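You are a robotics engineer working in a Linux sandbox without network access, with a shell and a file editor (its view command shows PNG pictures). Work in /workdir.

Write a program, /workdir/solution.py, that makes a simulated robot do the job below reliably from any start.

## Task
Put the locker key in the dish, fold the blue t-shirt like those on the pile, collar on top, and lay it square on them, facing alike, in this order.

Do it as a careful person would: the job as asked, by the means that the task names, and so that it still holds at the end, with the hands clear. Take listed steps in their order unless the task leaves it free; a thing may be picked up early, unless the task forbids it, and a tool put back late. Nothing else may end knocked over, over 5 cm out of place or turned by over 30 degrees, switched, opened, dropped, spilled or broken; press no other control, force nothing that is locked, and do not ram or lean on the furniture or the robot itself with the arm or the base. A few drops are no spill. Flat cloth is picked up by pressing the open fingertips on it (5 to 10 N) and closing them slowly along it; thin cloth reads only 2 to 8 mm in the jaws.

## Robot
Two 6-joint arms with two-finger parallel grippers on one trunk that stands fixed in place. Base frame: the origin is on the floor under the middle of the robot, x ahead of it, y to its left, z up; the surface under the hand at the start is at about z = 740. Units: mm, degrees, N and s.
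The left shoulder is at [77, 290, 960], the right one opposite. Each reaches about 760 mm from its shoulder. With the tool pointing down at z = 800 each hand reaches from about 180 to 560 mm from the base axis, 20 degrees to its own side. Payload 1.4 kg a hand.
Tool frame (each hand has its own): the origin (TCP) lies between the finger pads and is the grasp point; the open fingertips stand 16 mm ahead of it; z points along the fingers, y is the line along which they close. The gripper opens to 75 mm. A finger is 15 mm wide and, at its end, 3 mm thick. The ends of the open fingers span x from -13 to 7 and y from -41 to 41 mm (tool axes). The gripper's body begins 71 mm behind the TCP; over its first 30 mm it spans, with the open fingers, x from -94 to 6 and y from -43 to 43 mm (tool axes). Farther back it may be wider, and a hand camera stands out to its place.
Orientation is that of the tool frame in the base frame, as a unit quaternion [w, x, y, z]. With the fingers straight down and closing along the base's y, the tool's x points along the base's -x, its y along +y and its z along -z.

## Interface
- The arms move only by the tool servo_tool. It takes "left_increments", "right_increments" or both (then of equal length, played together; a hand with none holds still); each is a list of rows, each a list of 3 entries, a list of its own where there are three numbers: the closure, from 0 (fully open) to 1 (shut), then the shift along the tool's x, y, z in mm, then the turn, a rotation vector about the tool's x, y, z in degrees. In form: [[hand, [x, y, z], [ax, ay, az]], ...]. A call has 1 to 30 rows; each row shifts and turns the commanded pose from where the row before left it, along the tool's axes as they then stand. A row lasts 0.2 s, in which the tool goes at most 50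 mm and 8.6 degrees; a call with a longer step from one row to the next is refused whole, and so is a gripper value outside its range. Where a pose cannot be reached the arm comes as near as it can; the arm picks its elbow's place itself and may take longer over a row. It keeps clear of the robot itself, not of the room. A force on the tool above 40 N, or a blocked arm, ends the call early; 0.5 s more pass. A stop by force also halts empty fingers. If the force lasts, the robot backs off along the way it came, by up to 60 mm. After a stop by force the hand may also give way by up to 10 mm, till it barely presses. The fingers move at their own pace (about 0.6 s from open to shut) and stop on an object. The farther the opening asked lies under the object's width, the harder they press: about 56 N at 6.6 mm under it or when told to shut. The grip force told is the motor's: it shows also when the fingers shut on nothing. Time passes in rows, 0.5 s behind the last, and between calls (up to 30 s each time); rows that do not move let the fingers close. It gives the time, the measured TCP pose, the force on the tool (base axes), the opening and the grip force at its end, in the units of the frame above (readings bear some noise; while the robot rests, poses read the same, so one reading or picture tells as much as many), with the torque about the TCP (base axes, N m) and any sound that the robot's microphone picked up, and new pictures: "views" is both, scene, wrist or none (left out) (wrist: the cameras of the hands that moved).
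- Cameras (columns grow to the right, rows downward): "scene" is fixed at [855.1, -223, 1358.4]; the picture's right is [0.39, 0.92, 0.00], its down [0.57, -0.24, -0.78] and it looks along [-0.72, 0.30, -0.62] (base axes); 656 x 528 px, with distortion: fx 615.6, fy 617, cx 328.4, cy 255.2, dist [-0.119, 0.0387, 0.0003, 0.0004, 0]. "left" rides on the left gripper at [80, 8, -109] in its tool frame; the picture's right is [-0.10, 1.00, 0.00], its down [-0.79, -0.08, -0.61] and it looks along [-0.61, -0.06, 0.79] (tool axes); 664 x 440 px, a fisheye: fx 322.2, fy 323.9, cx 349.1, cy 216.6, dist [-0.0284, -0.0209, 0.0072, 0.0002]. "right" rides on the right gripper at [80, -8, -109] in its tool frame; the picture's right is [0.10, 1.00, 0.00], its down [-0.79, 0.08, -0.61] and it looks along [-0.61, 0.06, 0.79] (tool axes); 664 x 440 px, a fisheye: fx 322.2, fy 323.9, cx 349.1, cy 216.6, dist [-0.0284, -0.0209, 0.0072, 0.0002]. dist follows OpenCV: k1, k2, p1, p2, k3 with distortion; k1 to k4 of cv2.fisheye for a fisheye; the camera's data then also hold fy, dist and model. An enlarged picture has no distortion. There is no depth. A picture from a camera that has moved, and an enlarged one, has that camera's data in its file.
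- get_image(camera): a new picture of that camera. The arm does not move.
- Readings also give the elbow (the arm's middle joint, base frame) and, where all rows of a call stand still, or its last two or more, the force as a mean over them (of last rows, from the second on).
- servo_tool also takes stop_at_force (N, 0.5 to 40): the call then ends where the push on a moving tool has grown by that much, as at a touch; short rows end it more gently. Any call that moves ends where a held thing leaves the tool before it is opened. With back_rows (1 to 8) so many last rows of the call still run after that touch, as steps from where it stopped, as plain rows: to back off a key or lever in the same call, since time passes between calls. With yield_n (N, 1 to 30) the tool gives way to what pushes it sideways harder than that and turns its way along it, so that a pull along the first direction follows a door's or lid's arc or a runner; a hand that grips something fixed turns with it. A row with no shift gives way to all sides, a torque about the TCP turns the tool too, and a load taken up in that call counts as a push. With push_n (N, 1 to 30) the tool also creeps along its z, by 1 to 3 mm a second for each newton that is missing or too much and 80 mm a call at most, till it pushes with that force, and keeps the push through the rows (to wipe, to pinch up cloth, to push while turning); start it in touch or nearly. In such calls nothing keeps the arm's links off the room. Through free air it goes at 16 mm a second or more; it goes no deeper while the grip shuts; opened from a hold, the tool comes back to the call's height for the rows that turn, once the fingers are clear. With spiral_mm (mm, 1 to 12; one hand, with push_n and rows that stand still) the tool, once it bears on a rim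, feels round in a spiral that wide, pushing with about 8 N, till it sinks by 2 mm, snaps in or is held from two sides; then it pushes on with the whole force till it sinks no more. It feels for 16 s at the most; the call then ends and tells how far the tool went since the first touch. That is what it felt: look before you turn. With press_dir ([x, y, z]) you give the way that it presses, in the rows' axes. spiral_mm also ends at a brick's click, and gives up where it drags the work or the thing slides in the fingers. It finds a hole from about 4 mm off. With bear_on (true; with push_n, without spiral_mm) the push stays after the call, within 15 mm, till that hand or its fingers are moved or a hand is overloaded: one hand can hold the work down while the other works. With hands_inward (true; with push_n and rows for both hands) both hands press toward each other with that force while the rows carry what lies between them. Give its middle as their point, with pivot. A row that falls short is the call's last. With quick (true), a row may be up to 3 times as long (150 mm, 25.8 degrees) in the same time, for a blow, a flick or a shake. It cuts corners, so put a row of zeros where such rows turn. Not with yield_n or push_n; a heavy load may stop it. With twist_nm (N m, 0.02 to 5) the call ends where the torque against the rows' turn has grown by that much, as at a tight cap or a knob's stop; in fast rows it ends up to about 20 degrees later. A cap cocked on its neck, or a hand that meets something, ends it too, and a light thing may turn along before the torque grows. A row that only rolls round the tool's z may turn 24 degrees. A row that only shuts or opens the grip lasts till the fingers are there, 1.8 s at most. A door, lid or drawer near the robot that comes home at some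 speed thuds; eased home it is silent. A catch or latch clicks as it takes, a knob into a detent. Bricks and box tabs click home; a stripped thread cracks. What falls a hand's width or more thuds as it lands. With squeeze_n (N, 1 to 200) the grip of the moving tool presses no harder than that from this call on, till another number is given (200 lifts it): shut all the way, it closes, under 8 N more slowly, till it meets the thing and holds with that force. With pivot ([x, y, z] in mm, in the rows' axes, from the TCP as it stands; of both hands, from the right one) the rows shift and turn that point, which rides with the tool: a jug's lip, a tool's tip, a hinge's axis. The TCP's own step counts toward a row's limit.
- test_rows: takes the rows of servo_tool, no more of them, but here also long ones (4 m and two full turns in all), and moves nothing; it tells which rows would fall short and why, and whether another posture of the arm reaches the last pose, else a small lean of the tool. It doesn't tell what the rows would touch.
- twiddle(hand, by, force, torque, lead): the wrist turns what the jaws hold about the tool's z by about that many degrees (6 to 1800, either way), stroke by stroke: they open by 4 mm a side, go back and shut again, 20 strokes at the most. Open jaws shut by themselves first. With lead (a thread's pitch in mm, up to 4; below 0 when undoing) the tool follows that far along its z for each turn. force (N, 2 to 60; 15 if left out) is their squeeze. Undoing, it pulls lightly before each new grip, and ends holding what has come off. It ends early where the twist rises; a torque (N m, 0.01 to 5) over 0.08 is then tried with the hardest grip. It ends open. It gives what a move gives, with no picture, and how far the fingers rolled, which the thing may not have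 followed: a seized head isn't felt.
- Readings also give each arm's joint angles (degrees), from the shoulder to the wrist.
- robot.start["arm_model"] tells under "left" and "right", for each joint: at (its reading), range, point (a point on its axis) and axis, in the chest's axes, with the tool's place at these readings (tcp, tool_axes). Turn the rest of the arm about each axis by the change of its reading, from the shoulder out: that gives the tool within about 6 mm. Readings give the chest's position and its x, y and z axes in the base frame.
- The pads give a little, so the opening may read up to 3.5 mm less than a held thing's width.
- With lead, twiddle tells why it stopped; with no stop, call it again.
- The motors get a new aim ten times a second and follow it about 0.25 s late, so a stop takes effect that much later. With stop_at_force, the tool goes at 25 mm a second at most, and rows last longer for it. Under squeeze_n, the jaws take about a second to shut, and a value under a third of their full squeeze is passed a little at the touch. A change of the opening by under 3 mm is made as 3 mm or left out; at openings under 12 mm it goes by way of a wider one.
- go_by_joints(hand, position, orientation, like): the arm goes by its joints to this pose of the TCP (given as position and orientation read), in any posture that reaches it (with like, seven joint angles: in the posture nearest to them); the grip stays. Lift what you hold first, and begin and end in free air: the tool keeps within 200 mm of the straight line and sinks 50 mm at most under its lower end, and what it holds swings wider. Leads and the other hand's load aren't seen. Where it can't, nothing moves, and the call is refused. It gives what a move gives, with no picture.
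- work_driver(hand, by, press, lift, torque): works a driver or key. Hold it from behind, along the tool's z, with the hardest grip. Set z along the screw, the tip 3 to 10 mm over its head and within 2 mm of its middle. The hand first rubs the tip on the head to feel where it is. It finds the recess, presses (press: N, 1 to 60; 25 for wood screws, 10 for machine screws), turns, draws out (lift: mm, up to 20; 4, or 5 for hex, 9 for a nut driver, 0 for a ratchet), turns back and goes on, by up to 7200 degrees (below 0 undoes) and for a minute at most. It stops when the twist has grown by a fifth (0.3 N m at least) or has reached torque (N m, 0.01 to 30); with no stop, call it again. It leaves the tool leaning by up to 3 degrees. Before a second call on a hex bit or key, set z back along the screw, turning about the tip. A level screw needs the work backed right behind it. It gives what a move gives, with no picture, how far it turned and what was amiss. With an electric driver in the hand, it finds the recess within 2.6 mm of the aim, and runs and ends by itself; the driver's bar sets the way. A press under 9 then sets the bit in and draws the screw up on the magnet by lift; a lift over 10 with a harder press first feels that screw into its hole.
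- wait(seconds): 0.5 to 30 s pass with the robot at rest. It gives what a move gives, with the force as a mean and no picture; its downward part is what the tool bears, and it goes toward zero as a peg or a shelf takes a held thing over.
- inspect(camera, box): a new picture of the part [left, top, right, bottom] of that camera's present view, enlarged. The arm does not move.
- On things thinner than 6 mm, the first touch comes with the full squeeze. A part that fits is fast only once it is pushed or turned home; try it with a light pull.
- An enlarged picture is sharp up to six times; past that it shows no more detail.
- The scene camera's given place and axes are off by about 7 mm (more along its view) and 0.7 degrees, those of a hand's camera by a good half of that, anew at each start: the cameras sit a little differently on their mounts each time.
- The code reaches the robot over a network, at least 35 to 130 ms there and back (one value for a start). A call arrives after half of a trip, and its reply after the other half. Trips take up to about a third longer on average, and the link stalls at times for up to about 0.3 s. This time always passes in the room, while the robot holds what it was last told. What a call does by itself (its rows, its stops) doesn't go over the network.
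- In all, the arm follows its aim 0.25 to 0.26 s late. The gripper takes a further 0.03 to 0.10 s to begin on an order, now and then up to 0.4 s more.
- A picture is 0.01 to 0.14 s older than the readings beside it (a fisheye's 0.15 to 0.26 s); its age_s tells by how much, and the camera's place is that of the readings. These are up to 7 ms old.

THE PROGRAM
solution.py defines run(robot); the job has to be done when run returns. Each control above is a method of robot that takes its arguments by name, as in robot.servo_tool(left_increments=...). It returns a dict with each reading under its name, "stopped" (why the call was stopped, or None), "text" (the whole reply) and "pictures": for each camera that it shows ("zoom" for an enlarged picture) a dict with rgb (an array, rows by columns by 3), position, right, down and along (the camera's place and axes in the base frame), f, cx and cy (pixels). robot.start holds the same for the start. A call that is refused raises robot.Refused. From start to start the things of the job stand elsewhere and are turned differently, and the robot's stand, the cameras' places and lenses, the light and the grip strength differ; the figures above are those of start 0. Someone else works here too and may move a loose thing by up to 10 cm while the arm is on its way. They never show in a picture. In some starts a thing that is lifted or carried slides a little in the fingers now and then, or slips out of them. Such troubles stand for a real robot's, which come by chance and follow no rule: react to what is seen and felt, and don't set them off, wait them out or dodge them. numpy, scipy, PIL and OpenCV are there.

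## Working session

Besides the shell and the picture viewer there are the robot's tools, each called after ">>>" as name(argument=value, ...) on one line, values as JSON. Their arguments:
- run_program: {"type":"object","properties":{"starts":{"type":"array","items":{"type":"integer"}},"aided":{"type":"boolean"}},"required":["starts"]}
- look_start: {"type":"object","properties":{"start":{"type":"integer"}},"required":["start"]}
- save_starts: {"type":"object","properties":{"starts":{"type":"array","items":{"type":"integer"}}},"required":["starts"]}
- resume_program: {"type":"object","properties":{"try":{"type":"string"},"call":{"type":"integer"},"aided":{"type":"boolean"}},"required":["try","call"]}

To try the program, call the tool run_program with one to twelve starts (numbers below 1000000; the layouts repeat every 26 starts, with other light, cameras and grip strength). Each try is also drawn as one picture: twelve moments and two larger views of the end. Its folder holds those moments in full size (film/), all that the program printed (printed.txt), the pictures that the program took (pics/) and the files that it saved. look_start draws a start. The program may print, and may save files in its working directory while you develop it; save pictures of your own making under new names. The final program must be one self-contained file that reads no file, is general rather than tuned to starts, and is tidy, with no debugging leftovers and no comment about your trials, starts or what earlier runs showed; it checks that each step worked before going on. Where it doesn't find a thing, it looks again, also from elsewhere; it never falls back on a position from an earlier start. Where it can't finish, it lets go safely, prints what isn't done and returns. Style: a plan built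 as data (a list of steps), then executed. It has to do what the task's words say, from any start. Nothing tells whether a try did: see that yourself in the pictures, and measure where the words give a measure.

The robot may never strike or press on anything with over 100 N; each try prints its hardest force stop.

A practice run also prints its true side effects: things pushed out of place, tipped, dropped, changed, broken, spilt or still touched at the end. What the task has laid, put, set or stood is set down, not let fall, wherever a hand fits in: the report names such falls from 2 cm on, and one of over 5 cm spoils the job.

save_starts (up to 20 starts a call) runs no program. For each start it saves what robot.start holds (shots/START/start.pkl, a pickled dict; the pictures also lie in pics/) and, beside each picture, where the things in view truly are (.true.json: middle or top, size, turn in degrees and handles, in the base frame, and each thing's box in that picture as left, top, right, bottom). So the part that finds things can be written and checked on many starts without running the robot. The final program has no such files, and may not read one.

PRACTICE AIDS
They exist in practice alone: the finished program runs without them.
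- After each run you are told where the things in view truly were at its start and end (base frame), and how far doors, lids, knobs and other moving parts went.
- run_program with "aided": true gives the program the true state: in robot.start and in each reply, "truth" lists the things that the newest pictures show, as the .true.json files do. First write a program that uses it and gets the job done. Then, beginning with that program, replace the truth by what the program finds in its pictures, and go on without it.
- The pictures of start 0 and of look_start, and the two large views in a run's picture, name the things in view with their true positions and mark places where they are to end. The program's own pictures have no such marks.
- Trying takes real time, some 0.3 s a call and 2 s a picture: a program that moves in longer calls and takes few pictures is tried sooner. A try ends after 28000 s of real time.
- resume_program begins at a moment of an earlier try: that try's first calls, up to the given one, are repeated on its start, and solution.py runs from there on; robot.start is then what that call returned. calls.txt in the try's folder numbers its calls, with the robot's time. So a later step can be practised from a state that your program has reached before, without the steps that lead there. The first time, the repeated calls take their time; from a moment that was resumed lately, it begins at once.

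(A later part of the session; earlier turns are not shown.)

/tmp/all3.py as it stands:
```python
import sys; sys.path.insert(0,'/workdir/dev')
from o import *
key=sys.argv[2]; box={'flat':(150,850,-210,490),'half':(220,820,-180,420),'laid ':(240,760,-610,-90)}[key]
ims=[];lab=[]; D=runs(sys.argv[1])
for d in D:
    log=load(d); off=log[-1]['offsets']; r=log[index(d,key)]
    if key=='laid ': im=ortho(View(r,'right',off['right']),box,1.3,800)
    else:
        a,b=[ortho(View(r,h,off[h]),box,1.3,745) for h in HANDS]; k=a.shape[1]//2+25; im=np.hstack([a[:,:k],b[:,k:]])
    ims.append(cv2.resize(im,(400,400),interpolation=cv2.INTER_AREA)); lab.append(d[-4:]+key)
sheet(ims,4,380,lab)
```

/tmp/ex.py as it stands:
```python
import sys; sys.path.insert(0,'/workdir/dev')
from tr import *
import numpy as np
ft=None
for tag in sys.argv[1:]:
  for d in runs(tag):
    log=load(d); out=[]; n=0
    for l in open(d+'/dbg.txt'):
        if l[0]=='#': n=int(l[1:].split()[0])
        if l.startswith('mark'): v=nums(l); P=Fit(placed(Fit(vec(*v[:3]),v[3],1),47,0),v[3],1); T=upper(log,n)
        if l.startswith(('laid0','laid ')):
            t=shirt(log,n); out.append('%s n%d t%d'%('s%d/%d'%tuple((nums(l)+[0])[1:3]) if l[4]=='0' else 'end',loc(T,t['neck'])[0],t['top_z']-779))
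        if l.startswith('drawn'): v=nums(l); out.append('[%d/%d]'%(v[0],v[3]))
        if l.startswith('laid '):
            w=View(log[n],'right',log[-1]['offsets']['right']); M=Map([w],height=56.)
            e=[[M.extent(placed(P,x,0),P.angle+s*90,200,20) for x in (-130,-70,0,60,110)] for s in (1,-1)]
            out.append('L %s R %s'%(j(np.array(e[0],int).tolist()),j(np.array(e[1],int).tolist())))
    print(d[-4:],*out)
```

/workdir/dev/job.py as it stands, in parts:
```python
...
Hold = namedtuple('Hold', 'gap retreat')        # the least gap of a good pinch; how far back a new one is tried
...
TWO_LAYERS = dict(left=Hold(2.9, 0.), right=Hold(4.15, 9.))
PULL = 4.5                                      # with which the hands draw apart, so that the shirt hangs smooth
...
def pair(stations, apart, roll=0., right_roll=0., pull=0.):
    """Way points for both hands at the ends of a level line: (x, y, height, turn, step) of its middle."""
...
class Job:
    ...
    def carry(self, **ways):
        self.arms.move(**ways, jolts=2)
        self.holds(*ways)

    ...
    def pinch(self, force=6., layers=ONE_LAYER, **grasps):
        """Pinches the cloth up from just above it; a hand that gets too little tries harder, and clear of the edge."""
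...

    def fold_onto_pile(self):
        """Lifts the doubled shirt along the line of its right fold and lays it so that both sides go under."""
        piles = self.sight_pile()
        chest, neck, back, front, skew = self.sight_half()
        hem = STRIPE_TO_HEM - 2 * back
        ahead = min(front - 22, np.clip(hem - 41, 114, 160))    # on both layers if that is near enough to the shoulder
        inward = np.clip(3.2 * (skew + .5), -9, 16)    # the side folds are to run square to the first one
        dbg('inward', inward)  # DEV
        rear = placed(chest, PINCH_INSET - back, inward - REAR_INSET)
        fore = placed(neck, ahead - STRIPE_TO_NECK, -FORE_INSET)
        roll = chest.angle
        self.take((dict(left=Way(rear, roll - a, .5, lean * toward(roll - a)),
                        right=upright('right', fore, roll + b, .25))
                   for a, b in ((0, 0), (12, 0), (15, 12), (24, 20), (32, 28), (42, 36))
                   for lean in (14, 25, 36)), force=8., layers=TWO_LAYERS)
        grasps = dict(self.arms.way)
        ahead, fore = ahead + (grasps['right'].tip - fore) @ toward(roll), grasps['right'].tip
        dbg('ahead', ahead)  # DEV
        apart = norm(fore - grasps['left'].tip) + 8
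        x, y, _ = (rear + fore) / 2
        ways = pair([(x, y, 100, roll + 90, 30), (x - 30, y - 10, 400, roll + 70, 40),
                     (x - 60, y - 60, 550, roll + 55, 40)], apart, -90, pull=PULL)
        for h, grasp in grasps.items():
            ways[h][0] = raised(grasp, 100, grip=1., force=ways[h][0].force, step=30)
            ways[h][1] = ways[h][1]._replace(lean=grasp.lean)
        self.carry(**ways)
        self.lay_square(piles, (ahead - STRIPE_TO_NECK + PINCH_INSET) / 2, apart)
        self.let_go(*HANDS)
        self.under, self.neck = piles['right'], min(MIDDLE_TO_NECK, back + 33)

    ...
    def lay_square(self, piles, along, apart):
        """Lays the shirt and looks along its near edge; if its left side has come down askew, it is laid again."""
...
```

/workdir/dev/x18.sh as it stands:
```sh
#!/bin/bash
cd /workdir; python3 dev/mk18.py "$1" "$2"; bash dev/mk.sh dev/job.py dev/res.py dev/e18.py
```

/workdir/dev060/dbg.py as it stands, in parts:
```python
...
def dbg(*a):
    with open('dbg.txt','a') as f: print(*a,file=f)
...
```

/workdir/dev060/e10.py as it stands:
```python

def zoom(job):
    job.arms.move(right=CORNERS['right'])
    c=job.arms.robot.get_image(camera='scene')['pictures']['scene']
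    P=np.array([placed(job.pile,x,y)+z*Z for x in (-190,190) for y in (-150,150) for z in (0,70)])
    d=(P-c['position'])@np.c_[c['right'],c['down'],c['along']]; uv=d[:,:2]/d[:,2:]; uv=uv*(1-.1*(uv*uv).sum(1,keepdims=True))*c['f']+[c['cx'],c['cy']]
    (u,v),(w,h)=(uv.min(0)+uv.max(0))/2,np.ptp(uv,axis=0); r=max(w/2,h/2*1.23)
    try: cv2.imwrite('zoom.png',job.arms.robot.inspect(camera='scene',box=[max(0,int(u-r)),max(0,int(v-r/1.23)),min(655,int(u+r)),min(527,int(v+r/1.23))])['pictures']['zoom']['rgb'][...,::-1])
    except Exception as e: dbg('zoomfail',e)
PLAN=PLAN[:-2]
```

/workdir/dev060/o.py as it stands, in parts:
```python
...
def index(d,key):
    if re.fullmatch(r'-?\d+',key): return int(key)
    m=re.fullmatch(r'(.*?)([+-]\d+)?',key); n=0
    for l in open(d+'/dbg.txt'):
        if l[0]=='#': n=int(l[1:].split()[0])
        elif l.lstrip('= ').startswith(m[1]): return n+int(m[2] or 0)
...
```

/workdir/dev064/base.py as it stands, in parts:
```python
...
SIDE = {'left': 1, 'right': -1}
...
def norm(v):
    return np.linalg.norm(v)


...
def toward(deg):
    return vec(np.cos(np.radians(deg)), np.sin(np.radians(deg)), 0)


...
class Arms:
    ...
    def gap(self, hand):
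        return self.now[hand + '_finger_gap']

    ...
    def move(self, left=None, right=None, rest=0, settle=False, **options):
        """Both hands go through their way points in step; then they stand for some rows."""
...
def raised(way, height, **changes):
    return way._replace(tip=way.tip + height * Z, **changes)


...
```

```bash
cd /workdir; for t in 050 051 052 053 054 055 056 057 058 059 060 061 062 063; do d=$(ls -d runs/${t}_* | head -1); echo "$t $(ls -d runs/${t}_* | wc -l) $(grep -h '^TWO_LAYERS\|ahead = min\|^PULL' $d/solution.py | cut -c1-90 | tr '\n' '|')"; done; python3 /tmp/ah2.py 055 056 057 058 059
```

```text
050 1 PULL = 4.5                                      # with which the hands draw apart, so that|        ahead = min(165, front - 22, STRIPE_TO_HEM - 2 * back - 28)|
051 12 PULL = 4.5                                      # with which the hands draw apart, so that|        ahead = min(165, front - 22, STRIPE_TO_HEM - 2 * back - 28)|
052 12 PULL = 4.5                                      # with which the hands draw apart, so that|        ahead = min(165, front - 22, STRIPE_TO_HEM - 2 * back - 28)|
053 12 PULL = 4.5                                      # with which the hands draw apart, so that|        ahead = min(165, front - 22, STRIPE_TO_HEM - 2 * back - 28)|
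054 12 PULL = 4.5                                      # with which the hands draw apart, so that|        ahead = min(165, front - 22, STRIPE_TO_HEM - 2 * back - 28)|
055 12 PULL = 4.5                                      # with which the hands draw apart, so that|        ahead = min(165, front - 22, STRIPE_TO_HEM - 2 * back - 28)|
056 12 PULL = 4.5                                      # with which the hands draw apart, so that|        ahead = min(165, front - 22, STRIPE_TO_HEM - 2 * back - 28)|
057 12 PULL = 4.5                                      # with which the hands draw apart, so that|        ahead = min(front - 22, np.clip(hem - 28, 130, 165))    # on both layers if that i|
058 12 PULL = 4.5                                      # with which the hands draw apart, so that|        ahead = min(front - 22, np.clip(hem - 28, 130, 165))    # on both layers if that i|
059 12 TWO_LAYERS = dict(left=Hold(2.9, 0.), right=Hold(4.15, 9.))|PULL = 4.5                                      # with which the hands draw apart, so that|        ahead = min(front - 22, np.clip(hem - 41, 114, 160))    # on both layers if that i|
060 12 TWO_LAYERS = dict(left=Hold(2.9, 0.), right=Hold(4.15, 9.))|PULL = 4.5                                      # with which the hands draw apart, so that|        ahead = min(front - 22, np.clip(hem - 41, 114, 160))    # on both layers if that i|
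061 1 TWO_LAYERS = dict(left=Hold(2.9, 0.), right=Hold(4.15, 9.))|PULL = 4.5                                      # with which the hands draw apart, so that|        ahead = min(front - 22, np.clip(hem - 41, 114, 160))    # on both layers if that i|
062 1 TWO_LAYERS = dict(left=Hold(2.9, 0.), right=Hold(4.15, 9.))|PULL = 4.5                                      # with which the hands draw apart, so that|        ahead = min(front - 22, np.clip(hem - 41, 114, 160))    # on both layers if that i|
063 12 TWO_LAYERS = dict(left=Hold(2.9, 0.), right=Hold(4.15, 9.))|PULL = 4.5                                      # with which the hands draw apart, so that|        ahead = min(front - 22, np.clip(hem - 41, 114, 160))    # on both layers if that i|
058t1304 dL -292 dR -359 hem 163,128,-169 box -133,-144 back 143 ahead 130 margin -2 in -7 g 2.0,3.7 3.5,3.7 [3.4] shear -119 neck 156,10
058t1322 dL -116 dR  -21 hem 143,117,-211 box -140,-143 back 158 ahead 130 margin -13 in 16 g 2.2,3.4 6.5,3.4 [3.4] shear -18 neck 153,7
055t1259 dL -106 dR  -18 hem 167,146,-195 box -140,-133 back 138 ahead 136 margin 10 in 9 g 2.0,7.2 [3.5] shear -4 neck 150,-3
055t1255 dL  -98 dR  -38 hem 155,140,-245 box -124,-143 back 141 ahead 130 margin 10 in 13 g 8.0,5.9 [3.5] shear -20 neck 137,5
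055t1256 dL  -82 dR    5 hem 201,154,-167 box -116,-128 back 121 ahead 165 margin -11 in -3 g 1.2,5.6 [3.4] shear -12 neck 157,-6
059t1351 dL  -74 dR  -41 hem 180,163,-233 box -119,-137 back 137 ahead 125 margin 38 in 7 g 1.9,6.8 3.7,6.8 [4.0] shear -16 neck 139,2
055t1261 dL  -69 dR  -16 hem 162,143,-230 box -132,-148 back 144 ahead 124 margin 19 in 15 g 2.0,4.0 [3.6] shear 3 neck 163,0
056t1287 dL  -59 dR   36 hem 108,43,-234 box -136,-166 back 163 ahead 86 margin -43 in 16 g 2.8,7.1 4.9,3.9 [3.5] shear -64 neck 140,58
059t1348 dL  -59 dR  -34 hem 167,162,-221 box -129,-139 back 139 ahead 121 margin 41 in 16 g 1.9,7.5 6.1,7.5 [4.1] shear -2 neck 146,-18
055t1266 dL  -56 dR  -22 hem 146,163,-199 box -144,-138 back 128 ahead 156 margin 7 in -8 g 4.3,4.5 [3.9] shear 11 neck 157,-19
058t1300 dL  -46 dR   -7 hem 105,121,-213 box -148,-157 back 144 ahead 130 margin -9 in 0 g 3.1,3.9 [3.6] shear -17 neck 153,-4
057t1293 dL  -43 dR   12 hem 160,117,-176 box -121,-146 back 140 ahead 131 margin -14 in 8 g 2.2,5.6 8.2,5.6 [5.0] shear -15 neck 131,0
055t1257 dL  -41 dR  -12 hem 193,171,-223 box -118,-137 back 122 ahead 164 margin 7 in -9 g 2.4,7.0 [5.8] shear -14 neck 151,0
057t1295 dL  -40 dR  -13 hem 137,124,-225 box -144,-148 back 145 ahead 130 margin -6 in 12 g 2.1,5.9 3.2,5.9 [3.7] shear -11 neck 154,-1
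058t1319 dL  -34 dR   25 hem 116,100,-163 box -143,-135 back 146 ahead 130 margin -30 in -3 g 2.1,5.9 4.9,5.9 [5.6] shear 9 neck 164,-7
055t1268 dL  -26 dR  -40 hem 201,162,-220 box -112,-119 back 131 ahead 150 margin 12 in 6 g 1.9,6.5 [4.3] shear -1 neck 144,-4
056t1281 dL  -25 dR    0 hem 184,165,-234 box -130,-142 back 130 ahead 152 margin 13 in 13 g 5.9,7.6 [6.6] shear -13 neck 149,3
058t1325 dL  -21 dR  -15 hem 206,188,-249 box -124,-127 back 121 ahead 165 margin 23 in 8 g 2.6,6.4 1.9,6.4 4.8,6.4 [4.8] shear 4 neck 155,-11
059t1349 dL  -19 dR   11 hem 192,98,-155 box -111,-146 back 145 ahead 114 margin -16 in 16 g 3.5,8.0 [7.0] shear 19 neck 155,-4
055t1273 dL  -18 dR  -39 hem 167,202,-189 box -135,-127 back 113 ahead 165 margin 37 in -9 g 0.0,6.7 1.9,6.7 [4.6] shear 4 neck 155,-8
056t1285 dL  -17 dR   -7 hem 170,160,-223 box -118,-143 back 137 ahead 137 margin 23 in -1 g 2.0,7.8 4.0,4.5 [4.0] shear 8 neck 160,-4
058t1307 dL  -16 dR  -21 hem 116,158,-185 box -151,-125 back 137 ahead 138 margin 20 in -8 g 2.6,3.7 5.5,3.7 [3.3] shear 22 neck 165,-11
058t1301 dL  -12 dR   -4 hem 139,125,-210 box -154,-120 back 134 ahead 144 margin -19 in 1 g 2.8,6.3 3.5,6.3 [5.9] shear 27 neck 157,-8
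057t1313 dL  -10 dR    5 hem 118,111,-193 box -151,-144 back 146 ahead 130 margin -19 in -3 g 1.9,6.9 6.5,6.8 [3.9] shear -13 neck 154,2
056t1277 dL   -7 dR   14 hem 165,141,-220 box -130,-156 back 136 ahead 139 margin 2 in -9 g 3.9,7.4 [4.7] shear -3 neck 161,-14
056t1280 dL   -7 dR    7 hem 158,138,-218 box -138,-146 back 140 ahead 131 margin 7 in 9 g 4.0,6.1 [4.4] shear 24 neck 146,-3
055t1253 dL   -5 dR    9 hem 160,164,-195 box -133,-137 back 129 ahead 154 margin 10 in -9 g 2.5,4.8 [4.0] shear 2 neck 167,-9
056t1279 dL   -5 dR    8 hem 154,143,-229 box -138,-152 back 140 ahead 131 margin 12 in 1 g 2.8,6.1 3.4,6.1 [5.3] shear -3 neck 149,-5
058t1302 dL   -5 dR  -11 hem 170,188,-175 box -121,-133 back 118 ahead 165 margin 23 in -6 g 4.9,5.6 [4.2] shear -3 neck 161,0
057t1290 dL   -4 dR  -17 hem 109,145,-215 box -160,-131 back 142 ahead 130 margin 15 in 0 g 1.9,2.7 5.7,4.9 [4.2] shear -21 neck 148,-6
056t1283 dL   -3 dR   16 hem 197,144,-245 box -120,-145 back 131 ahead 149 margin -5 in 8 g 2.7,6.4 5.0,6.4 [4.3] shear 19 neck 157,-15
057t1297 dL   -3 dR   -8 hem 198,156,-226 box -113,-140 back 134 ahead 143 margin 13 in 0 g 2.0,5.2 3.8,5.2 [4.6] shear 14 neck 163,-10
055t1264 dL   -1 dR  -17 hem 189,183,-229 box -128,-125 back 125 ahead 161 margin 22 in 13 g 2.0,8.6 [4.6] shear 22 neck 150,-12
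057t1294 dL   -1 dR  -11 hem 176,146,-216 box -125,-136 back 134 ahead 144 margin 2 in 4 g 2.8,8.1 5.6,7.8 [4.3] shear 8 neck 152,-3
057t1298 dL   -1 dR   -2 hem 151,148,-214 box -139,-142 back 141 ahead 130 margin 18 in 6 g 2.5,7.9 2.3,7.9 6.5,7.9 [4.5] shear 0 neck 157,8
056t1284 dL    0 dR   -8 hem 159,129,-169 box -137,-136 back 135 ahead 141 margin -12 in -7 g 1.8,4.9 3.1,4.9 [4.2] shear 5 neck 153,0
057t1299 dL    0 dR  -30 hem 162,174,-239 box -136,-125 back 136 ahead 139 margin 35 in 16 g 1.9,6.0 6.0,6.0 [4.7] shear 3 neck 146,-26
056t1278 dL    1 dR   22 hem 206,113,-225 box -105,-163 back 142 ahead 128 margin -15 in 16 g 2.0,5.9 8.1,5.9 [5.2] shear 23 neck 158,-2
059t1350 dL    1 dR  -23 hem 190,127,-224 box -124,-143 back 143 ahead 114 margin 13 in 16 g 2.2,6.6 5.3,6.6 [4.8] shear 1 neck 148,7
055t1263 dL    2 dR   -3 hem 164,141,-237 box -129,-152 back 134 ahead 143 margin -2 in 3 g 1.5,4.9 [4.6] shear 21 neck 159,-5
059t1343 dL    2 dR  -16 hem 214,190,-237 box -111,-132 back 110 ahead 160 margin 30 in -9 g 3.0,4.3 [3.9] shear 11 neck 149,-8
056t1282 dL    3 dR   19 hem 168,84,-193 box -126,-152 back 147 ahead 118 margin -34 in 13 g 2.8,6.7 3.7,6.7 [4.7] shear -7 neck 158,5
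059t1340 dL    4 dR   16 hem 175,129,-235 box -124,-146 back 135 ahead 128 margin 1 in 1 g 2.5,8.3 3.2,8.3 [5.0] shear 24 neck 166,-6
059t1347 dL    4 dR  -17 hem 158,157,-216 box -138,-144 back 134 ahead 131 margin 26 in -1 g 2.4,6.3 3.3,6.3 [4.8] shear 14 neck 158,-13
057t1291 dL    5 dR    3 hem 175,145,-217 box -123,-138 back 141 ahead 130 margin 15 in 3 g 6.2,8.4 [4.7] shear 25 neck 157,-12
057t1292 dL    7 dR   10 hem 178,139,-238 box -132,-148 back 135 ahead 141 margin -2 in 4 g 4.2,7.5 [7.2] shear 20 neck 164,-9
058t1316 dL    7 dR   -6 hem 147,139,-231 box -141,-134 back 144 ahead 130 margin 9 in 4 g 2.2,5.0 5.4,5.0 [4.3] shear 7 neck 153,-11
058t1323 dL    7 dR   26 hem 164,137,-222 box -140,-152 back 140 ahead 132 margin 5 in 9 g 2.8,7.6 4.2,7.6 [3.6] shear 15 neck 170,-19
059t1341 dL    7 dR  -21 hem 155,163,-248 box -144,-129 back 146 ahead 114 margin 49 in 16 g 2.0,6.9 5.9,6.9 [6.3] shear 12 neck 149,-13
055t1252 dL    8 dR    6 hem 165,153,-206 box -132,-145 back 136 ahead 140 margin 13 in -9 g 2.0,6.7 [4.8] shear -5 neck 173,-5
058t1321 dL    8 dR  -17 hem 103,143,-209 box -150,-149 back 147 ahead 130 margin 13 in -3 g 3.4,7.4 [4.4] shear 12 neck 141,-6
056t1288 dL   10 dR    6 hem 172,122,-212 box -119,-142 back 142 ahead 127 margin -5 in 9 g 2.2,8.4 4.8,8.4 [5.0] shear 11 neck 159,-8
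059t1346 dL   12 dR  -22 hem 189,177,-241 box -127,-135 back 126 ahead 147 margin 30 in 5 g 2.6,5.0 4.4,5.0 [4.4] shear 19 neck 156,-11
058t1339 dL   15 dR  -11 hem 147,162,-221 box -134,-140 back 135 ahead 141 margin 21 in -1 g 3.4,7.8 [6.5] shear -2 neck 162,-2
059t1345 dL   15 dR  -39 hem 159,141,-231 box -136,-138 back 142 ahead 104 margin 36 in 16 g 2.2,3.2 6.1,6.1 [5.4] shear 12 neck 137,-12
057t1296 dL   18 dR  -17 hem 141,146,-215 box -137,-143 back 131 ahead 149 margin -3 in -6 g 3.0,5.1 [4.8] shear 13 neck 149,-9
057t1289 dL   21 dR  -14 hem 168,154,-234 box -126,-147 back 146 ahead 130 margin 24 in 8 g 1.9,6.3 3.4,6.3 [4.8] shear 24 neck 164,-15
059t1344 dL   28 dR  -22 hem 141,143,-134 box -151,-143 back 136 ahead 126 margin 17 in -9 g 4.0,7.8 [6.2] shear 22 neck 165,-10
056t1286 dL   39 dR  -23 hem 126,162,-199 box -148,-135 back 141 ahead 130 margin 32 in -9 g 2.0,5.9 3.0,5.9 [5.6] shear -1 neck 162,-9
059t1342 dL   98 dR  -12 hem 36,115,-162 box -169,-130 back 153 ahead 114 margin 1 in -7 g 1.8,7.0 2.9,7.0 [6.5] shear 7 neck 143,0
```

```bash
cd /workdir; python3 - <<'E'
s=open('dev/job.py').read()
old=s[s.index("        grasps = dict(self.arms.way)\n        ahead, fore"):s.index("        self.lay_square(piles, (ahead")]
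new='''        grasps = self.lift_taut(roll)
        ahead, fore = ahead + (grasps['right'].tip - fore) @ toward(roll), grasps['right'].tip
        dbg('ahead', ahead)  # DEV
        apart = norm(fore - grasps['left'].tip) + 8
        x, y, _ = (rear + fore) / 2
        ways = pair([(x - 30, y - 10, 400, roll + 70, 40), (x - 60, y - 60, 550, roll + 55, 40)], apart, -90, pull=PULL)
        for h, grasp in grasps.items():
            ways[h][0] = ways[h][0]._replace(lean=grasp.lean)
        self.carry(**{h: w[:1] for h, w in ways.items()}); ways = {h: w[1:] for h, w in ways.items()}  # DEV
        dbg('g400', self.arms.gap('left'), self.arms.gap('right'))  # DEV
        self.carry(**ways)
        dbg('g550', self.arms.gap('left'), self.arms.gap('right'))  # DEV
'''
s=s.replace(old,new)
s=s.replace('''    def fold_onto_pile(self):''','''    def lift_taut(self, roll):
        """Lifts the doubled shirt a little and draws it taut; a lower layer that slips out is pinched anew."""
        arms, hold = self.arms, TWO_LAYERS['right']
        for tries_left in (2, 1, 0):
            grasps = dict(arms.way)
            self.carry(**{h: [raised(w, 100, force=-SIDE[h] * PULL * toward(roll), step=30)] * 2
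                          for h, w in grasps.items()})
            dbg('g100', arms.gap('left'), arms.gap('right'))  # DEV
            if arms.gap('right') >= hold.gap or not tries_left:
                return grasps
            self.carry(**{h: raised(w, 4, step=30) for h, w in grasps.items()})
            was = grasps['right']._replace(grip=.2)
            anew = was._replace(tip=was.tip - hold.retreat * toward(roll))
            arms.move(right=[raised(was, 6), raised(was, 6), raised(anew, 35)])
            self.pinch(9., right=anew)

    def fold_onto_pile(self):''')
open('dev/job.py','w').write(s)
E
bash dev/mk.sh dev/job.py dev/e10.py; timeout 500 python3 dev/fake.py none "0,290,(560,-440,5)" 2>&1 | tail -5; cat dev/fake.py | head -50
```

```text
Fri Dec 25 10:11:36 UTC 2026
Done.
== 0 290 (560, -440, 5) 324.4 110
== fetch_pile drag [-126.   90.  119.]
== fetch_pile drag [111. -90. 119.]
== fetch_pile drag [-126.  150.   86.]
import sys,os,pickle,tempfile,numpy as np
from scipy.spatial.transform import Rotation as Rot
src=open('/workdir/solution.py').read()
class Fake:
    class Refused(Exception): pass
    def __init__(s,n,g):
        s.start=pickle.load(open(f'/workdir/shots/{n%26}/start.pkl','rb')); s.s=dict(s.start); s.n=0; s.gap=30; s.g=g
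    def go_by_joints(s,**k): return dict(s.s)
    def test_rows(s,**k): return dict(text='')
    def servo_tool(s,**k):
        r=dict(s.s)
        for h in('left','right'):
            rows=k.get(h+'_increments')
            if not rows: continue
            assert len(rows)<=30
            p=np.array(r[h+'_position']); R=Rot.from_quat(np.roll(r[h+'_orientation'],-1))
            for g,d,a in rows:
                assert 0<=g<=1 and np.linalg.norm(d)<=50 and np.linalg.norm(a)<=8.6,(g,d,a)
                p=p+R.apply(d); R=R*Rot.from_rotvec(np.radians(a))
            r[h+'_position']=p.tolist(); r[h+'_orientation']=np.roll(R.as_quat(),1).tolist(); r[h+'_finger_gap']=max(s.gap,75*(1-g)); n=len(rows)
            r[h+'_joint angles']=np.insert(s.g['inverse'](h,p,R.as_matrix())[0],2,0).tolist()
        r['t']=round(r['t']+.2*n+.6,1); r['stopped']=None; r['text']=f'rows {n}'; s.n+=1
        s.s=r; return dict(r)
def dry(n,xe,pile,steps,show):
    d=tempfile.mkdtemp()+f'/start{n}'; os.makedirs(d); os.chdir(d); g={}
    exec(src,g); vec,Fit=g['vec'],g['Fit']; f=Fake(n,g); level=g['level']
    g['Map'].fit=lambda s,o,near,r,angles,band=9:Fit(level(near) if r<200 else vec(450,350,740),float(np.mean(angles)),1.)
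    g['Map'].__init__=lambda *a,**k:None
    def stripe(v,near,angle,height=4,shortest=0):
        if abs(near[0]-540+g['STRIPE_TO_MIDDLE'])<.01: return Fit(g['placed'](Fit(level(pile),pile[2],1),-47,0),pile[2],160)
        return Fit(level(near),angle,160)
    K=[vec(xe+70,-300,752),vec(xe+50,-100,752)]
    g.update(borders=lambda *a,**k:np.zeros(4),calibrate=lambda v:{h:np.zeros(6) for h in ('left','right')},table_edge=lambda v:xe,find_stripe=stripe,
       find_key=lambda v:K.pop(0),free_spot=lambda v,x:vec(xe+50,-100,740),knob_pixel=lambda v:1,blade_heading=lambda v,k:70.)
    g['View'].ground=lambda s,p,z:[level(s.tip,14)]
    init=g['View'].__init__
    def vi(s,r,h,*a): init(s,r,h,*a); s.tip=np.array(r[h+'_position'])
    g['View'].__init__=vi
    g['Map'].extent=lambda s,st,a,limit,width=16:{230:148,275:237,180:135,100:62,290:240,260:125}[limit]
    def dwk(s,near): f.gap=3; s.knob=near; return s.see_dish(near)[0]
    g['Job'].dish_with_key=dwk; g['zoom']=lambda j:0
    g['run'](f); print('==',n,xe,pile,f.s['t'],f.n); seen=0
    for l in open('dbg.txt'):
        if l[0]=='#':
            if show and show in step: print(l.split('(')[0],l.split('|')[1].split(' e[')[0],l.split('|')[2].split(' e[')[0],l.split('[')[-1].strip())
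        elif l[0]=='=': step=l.strip(); seen=0
        elif l[:4] in('push','drag') and l[4]==' ' or l[0] in 'UT' and seen<4: print(step,l.strip()[:200]); seen+=1
if __name__=='__main__':
    for i,a in enumerate(sys.argv[2:]): dry(*eval(a),None,sys.argv[1] if i==0 else '')
```

>>> run_program(starts=[1391,1394,1381,1397,1351,1348,1343,1370,1304,1259], aided=true)

```text
start 1391: the program ran to its end; ended at 268 s after 92 calls; force stops 0; side effects: crew pile was pushed out of place; picture: runs/066_start1391/film.png
truly, at the start (base frame, mm): locker key middle [300.0, -273.0, 748.0], turned 57.0 degrees; dish top [384.0, 335.0, 744.0], turned -73.0 degrees; blue t-shirt middle [467.0, -34.0, 755.0], its own corners (two of the hem, then the upper outer ends) [[648.0, 254.0, 742.0], [287.0, 226.0, 742.0], [372.0, -38.0, 741.0], [561.0, -19.0, 741.0]], the middle of its top edge [453.0, -121.0, 772.0], 39% lying open; dish middle [384.0, 335.0, 752.0], turned -73.0 degrees
truly, at the end (base frame, mm): locker key middle [386.0, 480.0, 752.0], turned 150.0 degrees; dish top [385.0, 478.0, 744.0], turned -73.0 degrees; blue t-shirt middle [477.0, -360.0, 793.0], its own corners (two of the hem, then the upper outer ends) [[578.0, -490.0, 781.0], [438.0, -482.0, 785.0], [503.0, -387.0, 784.0], [465.0, -425.0, 780.0]], the middle of its top edge [558.0, -494.0, 787.0], 27% lying open
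Done.

start 1394: the program ran to its end; ended at 293 s after 99 calls; force stops 0; side effects: crew pile was pushed out of place; picture: runs/066_start1394/film.png
truly, at the start (base frame, mm): locker key middle [367.0, -302.0, 748.0], turned 67.0 degrees; dish top [380.0, 266.0, 744.0], turned -117.0 degrees; blue t-shirt middle [467.0, -84.0, 755.0], its own corners (two of the hem, then the upper outer ends) [[648.0, 204.0, 742.0], [287.0, 176.0, 742.0], [372.0, -88.0, 741.0], [561.0, -69.0, 741.0]], the middle of its top edge [453.0, -171.0, 772.0], 39% lying open; dish middle [380.0, 266.0, 752.0], turned -117.0 degrees
truly, at the end (base frame, mm): locker key middle [367.0, 489.0, 752.0], turned 141.0 degrees; dish top [373.0, 490.0, 744.0], turned -119.0 degrees; blue t-shirt middle [502.0, -333.0, 792.0], its own corners (two of the hem, then the upper outer ends) [[597.0, -453.0, 781.0], [493.0, -467.0, 783.0], [566.0, -351.0, 794.0], [508.0, -382.0, 787.0]], the middle of its top edge [578.0, -508.0, 781.0], 29% lying open
Done.

start 1381: the program ran to its end; ended at 281 s after 89 calls; force stops 0; side effects: crew pile was pushed out of place; picture: runs/066_start1381/film.png
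truly, at the start (base frame, mm): locker key middle [339.0, -194.0, 748.0], turned 101.0 degrees; dish top [479.0, 390.0, 744.0], turned -88.0 degrees; blue t-shirt middle [467.0, 16.0, 755.0], its own corners (two of the hem, then the upper outer ends) [[648.0, 304.0, 742.0], [287.0, 276.0, 742.0], [372.0, 12.0, 741.0], [561.0, 31.0, 741.0]], the middle of its top edge [453.0, -71.0, 772.0], 39% lying open; dish middle [479.0, 390.0, 752.0], turned -88.0 degrees; folded blue t-shirt middle [542.0, -453.0, 769.0], turned -78.0 degrees; folded blue t-shirt middle [558.0, -452.0, 749.0], turned -80.0 degrees
truly, at the end (base frame, mm): locker key middle [473.0, 483.0, 752.0], turned 174.0 degrees; dish top [480.0, 482.0, 744.0], turned -90.0 degrees; blue t-shirt middle [486.0, -326.0, 792.0], its own corners (two of the hem, then the upper outer ends) [[523.0, -419.0, 781.0], [513.0, -447.0, 781.0], [549.0, -361.0, 791.0], [458.0, -383.0, 780.0]], the middle of its top edge [566.0, -506.0, 781.0], 29% lying open
Done.

start 1397: the program ran to its end; ended at 289 s after 93 calls; force stops 0; side effects: crew pile was pushed out of place; picture: runs/066_start1397/film.png
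truly, at the start (base frame, mm): locker key middle [304.0, -68.0, 748.0], turned 62.0 degrees; dish top [342.0, 449.0, 744.0], turned -121.0 degrees; blue t-shirt middle [467.0, 66.0, 755.0], its own corners (two of the hem, then the upper outer ends) [[648.0, 354.0, 742.0], [287.0, 326.0, 742.0], [372.0, 62.0, 741.0], [561.0, 81.0, 741.0]], the middle of its top edge [453.0, -21.0, 772.0], 39% lying open; dish middle [342.0, 449.0, 752.0], turned -121.0 degrees
truly, at the end (base frame, mm): locker key middle [340.0, 481.0, 752.0], turned 173.0 degrees; dish top [338.0, 480.0, 744.0], turned -120.0 degrees; blue t-shirt middle [502.0, -331.0, 791.0], its own corners (two of the hem, then the upper outer ends) [[583.0, -442.0, 781.0], [500.0, -448.0, 785.0], [556.0, -337.0, 790.0], [495.0, -394.0, 780.0]], the middle of its top edge [578.0, -483.0, 781.0], 29% lying open
Done.

start 1351: the program ran to its end; ended at 286 s after 97 calls; force stops 0; side effects: crew pile was pushed out of place; picture: runs/066_start1351/film.png
truly, at the start (base frame, mm): locker key middle [364.0, -252.0, 748.0], turned 86.0 degrees; dish top [462.0, 310.0, 744.0], turned -61.0 degrees; blue t-shirt middle [517.0, -84.0, 755.0], its own corners (two of the hem, then the upper outer ends) [[698.0, 204.0, 742.0], [337.0, 176.0, 742.0], [422.0, -88.0, 741.0], [611.0, -69.0, 741.0]], the middle of its top edge [503.0, -171.0, 772.0], 39% lying open; dish middle [462.0, 310.0, 752.0], turned -61.0 degrees; folded blue t-shirt middle [523.0, -555.0, 769.0], turned -93.0 degrees; folded blue t-shirt middle [539.0, -567.0, 749.0], turned -96.0 degrees
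truly, at the end (base frame, mm): locker key middle [461.0, 489.0, 752.0], turned 152.0 degrees; dish top [462.0, 491.0, 744.0], turned -60.0 degrees; blue t-shirt middle [488.0, -359.0, 792.0], its own corners (two of the hem, then the upper outer ends) [[559.0, -479.0, 781.0], [474.0, -492.0, 780.0], [507.0, -377.0, 785.0], [472.0, -443.0, 780.0]], the middle of its top edge [553.0, -522.0, 781.0], 30% lying open
Done.

start 1348: the program ran to its end; ended at 265 s after 87 calls; force stops 0; side effects: crew pile was pushed out of place; picture: runs/066_start1348/film.png
truly, at the start (base frame, mm): locker key middle [291.0, -192.0, 748.0], turned 66.0 degrees; dish top [380.0, 447.0, 744.0], turned -77.0 degrees; blue t-shirt middle [467.0, 16.0, 755.0], its own corners (two of the hem, then the upper outer ends) [[648.0, 304.0, 742.0], [287.0, 276.0, 742.0], [372.0, 12.0, 741.0], [561.0, 31.0, 741.0]], the middle of its top edge [453.0, -71.0, 772.0], 39% lying open; dish middle [380.0, 447.0, 752.0], turned -77.0 degrees; folded blue t-shirt middle [472.0, -413.0, 769.0], turned -95.0 degrees; folded blue t-shirt middle [488.0, -428.0, 749.0], turned -97.0 degrees
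truly, at the end (base frame, mm): locker key middle [375.0, 485.0, 752.0], turned 167.0 degrees; dish top [381.0, 480.0, 744.0], turned -78.0 degrees; blue t-shirt middle [512.0, -344.0, 793.0], its own corners (two of the hem, then the upper outer ends) [[530.0, -455.0, 787.0], [504.0, -501.0, 783.0], [571.0, -360.0, 789.0], [500.0, -468.0, 784.0]], the middle of its top edge [598.0, -507.0, 781.0], 28% lying open
Done.

start 1343: the program ran to its end; ended at 260 s after 85 calls; force stops 0; side effects: crew pile was pushed out of place; picture: runs/066_start1343/film.png
truly, at the start (base frame, mm): locker key middle [405.0, -176.0, 748.0], turned 88.0 degrees; dish top [511.0, 437.0, 744.0], turned -70.0 degrees; blue t-shirt middle [517.0, 16.0, 755.0], its own corners (two of the hem, then the upper outer ends) [[698.0, 304.0, 742.0], [337.0, 276.0, 742.0], [422.0, 12.0, 741.0], [611.0, 31.0, 741.0]], the middle of its top edge [503.0, -71.0, 772.0], 39% lying open; dish middle [511.0, 437.0, 752.0], turned -70.0 degrees
truly, at the end (base frame, mm): locker key middle [496.0, 457.0, 752.0], turned 176.0 degrees; dish top [513.0, 469.0, 744.0], turned -69.0 degrees; blue t-shirt middle [490.0, -355.0, 792.0], its own corners (two of the hem, then the upper outer ends) [[543.0, -489.0, 781.0], [502.0, -530.0, 781.0], [550.0, -370.0, 788.0], [455.0, -396.0, 787.0]], the middle of its top edge [566.0, -506.0, 788.0], 27% lying open
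Done.

start 1370: the program ran to its end; ended at 275 s after 87 calls; force stops 0; side effects: crew pile was pushed out of place; picture: runs/066_start1370/film.png
truly, at the start (base frame, mm): locker key middle [302.0, -183.0, 748.0], turned 50.0 degrees; dish top [321.0, 424.0, 744.0], turned -95.0 degrees; blue t-shirt middle [467.0, 16.0, 755.0], its own corners (two of the hem, then the upper outer ends) [[648.0, 304.0, 742.0], [287.0, 276.0, 742.0], [372.0, 12.0, 741.0], [561.0, 31.0, 741.0]], the middle of its top edge [453.0, -71.0, 772.0], 39% lying open; dish middle [321.0, 424.0, 752.0], turned -95.0 degrees
truly, at the end (base frame, mm): locker key middle [315.0, 472.0, 752.0], turned 164.0 degrees; dish top [321.0, 476.0, 744.0], turned -93.0 degrees; blue t-shirt middle [505.0, -328.0, 792.0], its own corners (two of the hem, then the upper outer ends) [[575.0, -450.0, 781.0], [478.0, -476.0, 783.0], [539.0, -347.0, 797.0], [483.0, -371.0, 780.0]], the middle of its top edge [582.0, -502.0, 781.0], 29% lying open
Done.

start 1304: the program ran to its end; ended at 297 s after 99 calls; force stops 0; side effects: crew pile was pushed out of place; picture: runs/066_start1304/film.png
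truly, at the start (base frame, mm): locker key middle [389.0, -299.0, 748.0], turned 89.0 degrees; dish top [459.0, 266.0, 744.0], turned -112.0 degrees; blue t-shirt middle [517.0, -84.0, 755.0], its own corners (two of the hem, then the upper outer ends) [[698.0, 204.0, 742.0], [337.0, 176.0, 742.0], [422.0, -88.0, 741.0], [611.0, -69.0, 741.0]], the middle of its top edge [503.0, -171.0, 772.0], 39% lying open; folded blue t-shirt middle [548.0, -534.0, 769.0], turned -84.0 degrees; dish middle [459.0, 266.0, 752.0], turned -112.0 degrees; folded blue t-shirt middle [564.0, -535.0, 749.0], turned -87.0 degrees
truly, at the end (base frame, mm): locker key middle [455.0, 481.0, 752.0], turned 138.0 degrees; dish top [457.0, 479.0, 744.0], turned -112.0 degrees; blue t-shirt middle [502.0, -332.0, 793.0], its own corners (two of the hem, then the upper outer ends) [[558.0, -440.0, 782.0], [522.0, -460.0, 782.0], [565.0, -387.0, 790.0], [478.0, -397.0, 780.0]], the middle of its top edge [574.0, -496.0, 781.0], 28% lying open
Done.

start 1259: the program ran to its end; ended at 293 s after 96 calls; force stops 0; side effects: crew pile was pushed out of place; picture: runs/066_start1259/film.png
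truly, at the start (base frame, mm): locker key middle [320.0, -144.0, 748.0], turned 106.0 degrees; dish top [393.0, 340.0, 744.0], turned -109.0 degrees; blue t-shirt middle [467.0, -34.0, 755.0], its own corners (two of the hem, then the upper outer ends) [[648.0, 254.0, 742.0], [287.0, 226.0, 742.0], [372.0, -38.0, 741.0], [561.0, -19.0, 741.0]], the middle of its top edge [453.0, -121.0, 772.0], 39% lying open; dish middle [393.0, 340.0, 752.0], turned -109.0 degrees; folded blue t-shirt middle [543.0, -500.0, 769.0], turned -80.0 degrees; folded blue t-shirt middle [559.0, -497.0, 749.0], turned -82.0 degrees
truly, at the end (base frame, mm): locker key middle [390.0, 479.0, 752.0], turned 172.0 degrees; dish top [389.0, 486.0, 744.0], turned -108.0 degrees; blue t-shirt middle [473.0, -332.0, 792.0], its own corners (two of the hem, then the upper outer ends) [[578.0, -426.0, 782.0], [434.0, -468.0, 790.0], [485.0, -427.0, 780.0], [465.0, -378.0, 780.0]], the middle of its top edge [579.0, -484.0, 781.0], 31% lying open
Done.
```

```bash
cd /workdir; for d in runs/066_*; do echo "$d $(sed -n '/== fold_onto_pile/,/== smooth/p' $d/dbg.txt | grep -E '^(gaps|g100|g400|g550|lay |TROUBLE)' | cut -c1-40 | tr '\n' '|')"; done; python3 /tmp/ah2.py 066; python3 /tmp/all3.py 066 'laid '
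```

```text
runs/066_start1259 gaps [2.3, 6.7]|gaps [6.1, 6.7]|g100 5.2 4.1|gaps [8.7]|g100 5.2 8.4|g400 3.5 8.1|g550 3.2 7.8|lay 0 -12.0|
runs/066_start1304 gaps [2.3, 4.3]|gaps [5.8, 4.3]|g100 3.4 4.3|g400 3.2 4.2|g550 3.2 4.1|lay 0 -28.799999999999997|lay 1 1.2|
runs/066_start1343 gaps [1.9, 7.3]|gaps [3.8, 7.3]|g100 3.6 7.0|g400 3.4 7.0|g550 3.3 7.0|lay 0 -2.4|
runs/066_start1348 gaps [1.9, 4.4]|gaps [7.1, 4.4]|g100 4.1 4.2|g400 3.9 4.2|g550 3.7 4.2|lay 0 -25.2|lay 1 -8.4|
runs/066_start1351 gaps [1.9, 4.0]|gaps [1.9, 5.9]|gaps [2.8, 5.9]|g100 2.8 4.7|g400 2.8 4.7|g550 2.8 4.7|lay 0 9.6|
runs/066_start1370 gaps [2.9, 5.8]|g100 2.7 4.3|g400 2.7 4.2|g550 2.5 4.2|lay 0 -13.2|
runs/066_start1381 gaps [6.2, 5.8]|g100 3.7 5.3|g400 3.5 5.3|g550 3.5 5.3|lay 0 -7.199999999999999|
runs/066_start1391 gaps [3.4, 6.0]|g100 3.4 6.0|g400 3.2 6.0|g550 3.2 5.6|lay 0 8.4|
runs/066_start1394 gaps [2.7, 4.9]|gaps [2.9, 4.9]|g100 2.9 4.9|g400 2.9 4.9|g550 2.9 4.8|lay 0 -4.8|
runs/066_start1397 gaps [2.8, 4.8]|gaps [3.0, 4.8]|g100 3.0 4.8|g400 3.0 4.5|g550 2.8 4.2|lay 0 0.0|
066t1381 dL  -52 dR   -2 hem 158,127,-178 box -138,-135 back 136 ahead 126 margin 1 in -2 g 6.2,5.8 [3.5] shear -14 neck 155,2
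066t1304 dL  -46 dR   23 hem 190,124,-171 box -116,-145 back 138 ahead 122 margin 2 in 7 g 2.3,4.3 5.8,4.3 [4.0] shear 3 neck 159,3
066t1343 dL  -35 dR  -17 hem 200,199,-222 box -115,-133 back 118 ahead 160 margin 39 in 4 g 1.9,7.3 3.8,7.3 [6.6] shear -2 neck 149,-8
066t1348 dL  -28 dR    9 hem 149,137,-142 box -136,-125 back 125 ahead 149 margin -12 in -2 g 1.9,4.4 7.1,4.4 [4.1] shear 2 neck 159,-13
066t1259 dL  -20 dR  -31 hem 163,137,-211 box -131,-148 back 143 ahead 104 margin 32 in 16 g 2.3,6.7 6.1,6.7 8.7 [7.2] shear -5 neck 148,-2
066t1370 dL    9 dR    0 hem 147,140,-221 box -134,-135 back 137 ahead 124 margin 16 in 0 g 2.9,5.8 [4.0] shear 5 neck 164,7
066t1351 dL   21 dR  -12 hem 149,159,-189 box -146,-141 back 131 ahead 127 margin 31 in -9 g 1.9,4.0 1.9,5.9 2.8,5.9 [4.3] shear 19 neck 165,-9
066t1397 dL   23 dR  -22 hem 133,142,-222 box -152,-144 back 154 ahead 114 margin 28 in 5 g 2.8,4.8 3.0,4.8 [3.8] shear 34 neck 145,-13
066t1394 dL   34 dR  -21 hem 135,153,-226 box -155,-125 back 149 ahead 114 margin 39 in 16 g 2.7,4.9 2.9,4.9 [4.6] shear 17 neck 166,-9
066t1391 dL   35 dR  -30 hem 166,148,-184 box -132,-113 back 132 ahead 135 margin 13 in 2 g 3.4,6.0 [5.2] shear 0 neck 151,-8
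```

View /workdir/view/s.png

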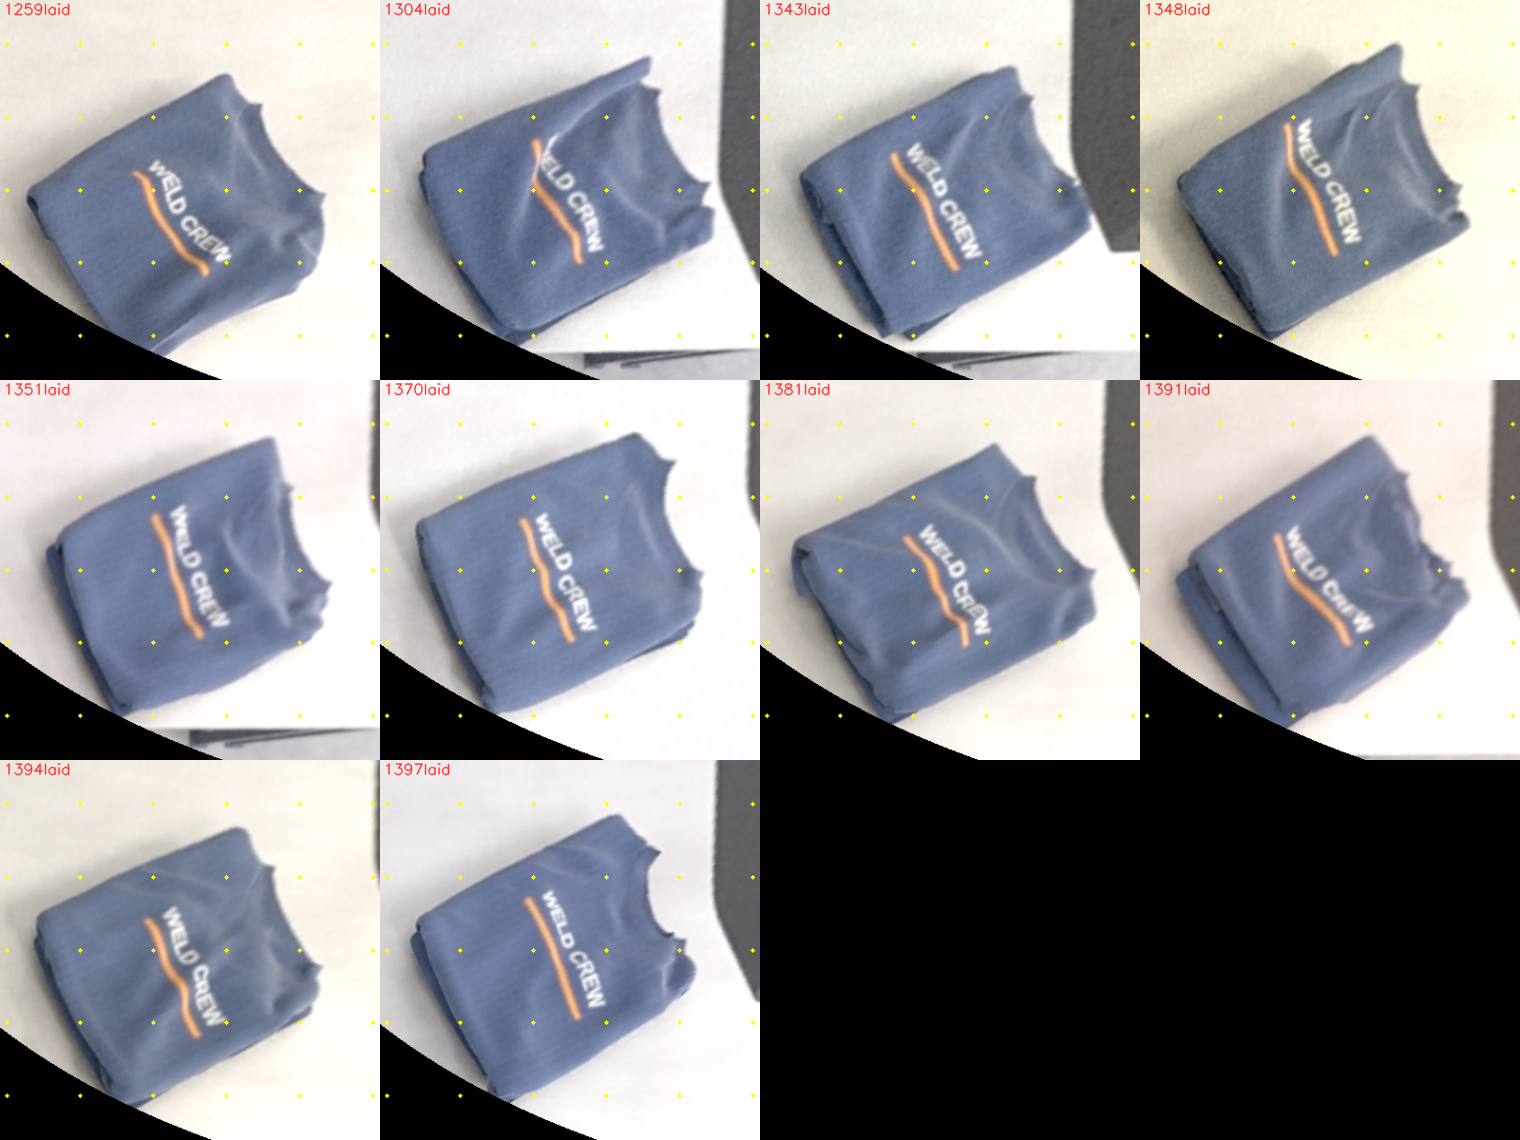

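```bash
cd /workdir; python3 dev/tr.py 066 f | grep 'laid '; python3 /tmp/ex.py 066; python3 - <<'E'
s=open('dev/job.py').read()
s=s.replace("right=Hold(4.15, 9.))","right=Hold(4.55, 9.))\nSLIPPED = 4.15                                  # below this gap the lower layer has left the right hand")
old=s[s.index("    def lift_taut"):s.index("    def fold_onto_pile")]
new='''    def draw_taut(self, roll):
        """Draws the doubled shirt taut between the hands; a lower layer that slips out is pinched anew."""
        arms = self.arms
        for tries_left in (1, 0):
            grasps = dict(arms.way)
            taut = {h: raised(w, 30, force=-SIDE[h] * PULL * toward(roll), step=15) for h, w in grasps.items()}
            self.carry(**{h: [w] * 3 for h, w in taut.items()})
            dbg('g30', arms.gap('left'), arms.gap('right'))  # DEV
            if arms.gap('right') >= SLIPPED + 9 or not tries_left:
                return grasps
            self.carry(**{h: raised(w, 4, step=15) for h, w in grasps.items()})
            was = grasps['right']._replace(grip=.2)
            anew = was._replace(tip=was.tip - TWO_LAYERS['right'].retreat * toward(roll))
            arms.move(right=[raised(was, 6), raised(was, 6), raised(anew, 35)])
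            self.pinch(9., right=anew)

'''
s=s.replace(old,new).replace("self.lift_taut(roll)","self.draw_taut(roll)")
old=s[s.index("        ways = pair([(x - 30"):s.index("        self.lay_square(piles, (ahead")]
new='''        ways = pair([(x, y, 100, roll + 90, 30), (x - 30, y - 10, 400, roll + 70, 40),
                     (x - 60, y - 60, 550, roll + 55, 40)], apart, -90, pull=PULL)
        for h, grasp in grasps.items():
            ways[h][0] = raised(grasp, 100, force=ways[h][0].force, step=30)
            ways[h][1] = ways[h][1]._replace(lean=grasp.lean)
        self.carry(**ways)
        dbg('g550', self.arms.gap('left'), self.arms.gap('right'))  # DEV
'''
s=s.replace(old,new)
open('dev/job.py','w').write(s)
E
bash dev/mk.sh dev/job.py dev/e10.py; timeout 500 python3 dev/fake.py none "0,290,(560,-440,5)" 2>&1 | tail -5
```

```text
1259 laid -192,129 -187,-144 142,-138 133,140 | neck 153,-3,41 | top 47 hem 103,65
1304 laid -165,141 -168,-126 145,-141 160,106 | neck 159,3,41 | top 53 hem 102,105
1343 laid -177,118 -175,-124 150,-123 157,114 | neck 149,-8,48 | top 40 hem 123,140
1348 laid -178,119 -180,-120 130,-146 167,123 | neck 159,-13,41 | top 44 hem 79,104
1351 laid -158,133 -177,-135 136,-130 168,141 | neck 165,-9,41 | top 44 hem 128,105
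1370 laid -177,143 -182,-131 152,-106 136,140 | neck 164,7,41 | top 43 hem 114,98
1381 laid -188,143 -172,-124 148,-134 134,146 | neck 161,0,41 | top 49 hem 64,85
1391 laid -155,133 -155,-123 132,-130 174,128 | neck 151,-8,47 | top 52 hem 159,76
1394 laid -168,144 -185,-131 179,-89 144,141 | neck 166,-9,41 | top 44 hem 127,90
1397 laid -170,130 -196,-130 147,-117 161,127 | neck 147,-13,41 | top 41 hem 114,78
1259 s21/167 n130 t48 [25/33] s18/167 n148 t47 [16/24] end n153 t47 L 134,139,138,134,132 R 159,155,162,171,148
1304 s1/167 n159 t53 end n159 t53 L 146,143,9,127,123 R 148,145,0,142,141
1343 s-2/151 n149 t40 end n149 t40 L 129,132,129,127,125 R 149,141,140,140,136
1348 s-3/158 n159 t44 end n159 t44 L 130,132,0,128,127 R 131,134,0,142,145
1351 s0/164 n165 t44 end n165 t44 L 137,144,15,140,137 R 136,145,0,141,136
1370 s7/167 n157 t43 [13/16] s0/167 n164 t43 end n164 t43 L 152,155,11,148,144 R 140,142,140,141,140
1381 s13/167 n151 t43 [9/23] s10/167 n155 t44 [14/20] end n161 t49 L 148,144,3,141,140 R 135,137,5,140,139
1391 s2/165 n151 t52 end n151 t52 L 139,142,140,138,136 R 133,148,0,147,135
1394 s24/167 n142 t43 [32/36] s4/167 n166 t44 end n166 t44 L 152,150,148,142,137 R 143,140,16,139,137
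1397 s21/167 n140 t40 [23/33] s18/167 n145 t40 [17/24] end n147 t41 L 140,141,138,133,130 R 144,145,142,140,132
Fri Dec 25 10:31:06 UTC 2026
Done.
== 0 290 (560, -440, 5) 315.6 105
== fetch_pile drag [-126.   90.  119.]
== fetch_pile drag [111. -90. 119.]
== fetch_pile drag [-126.  150.   86.]
```

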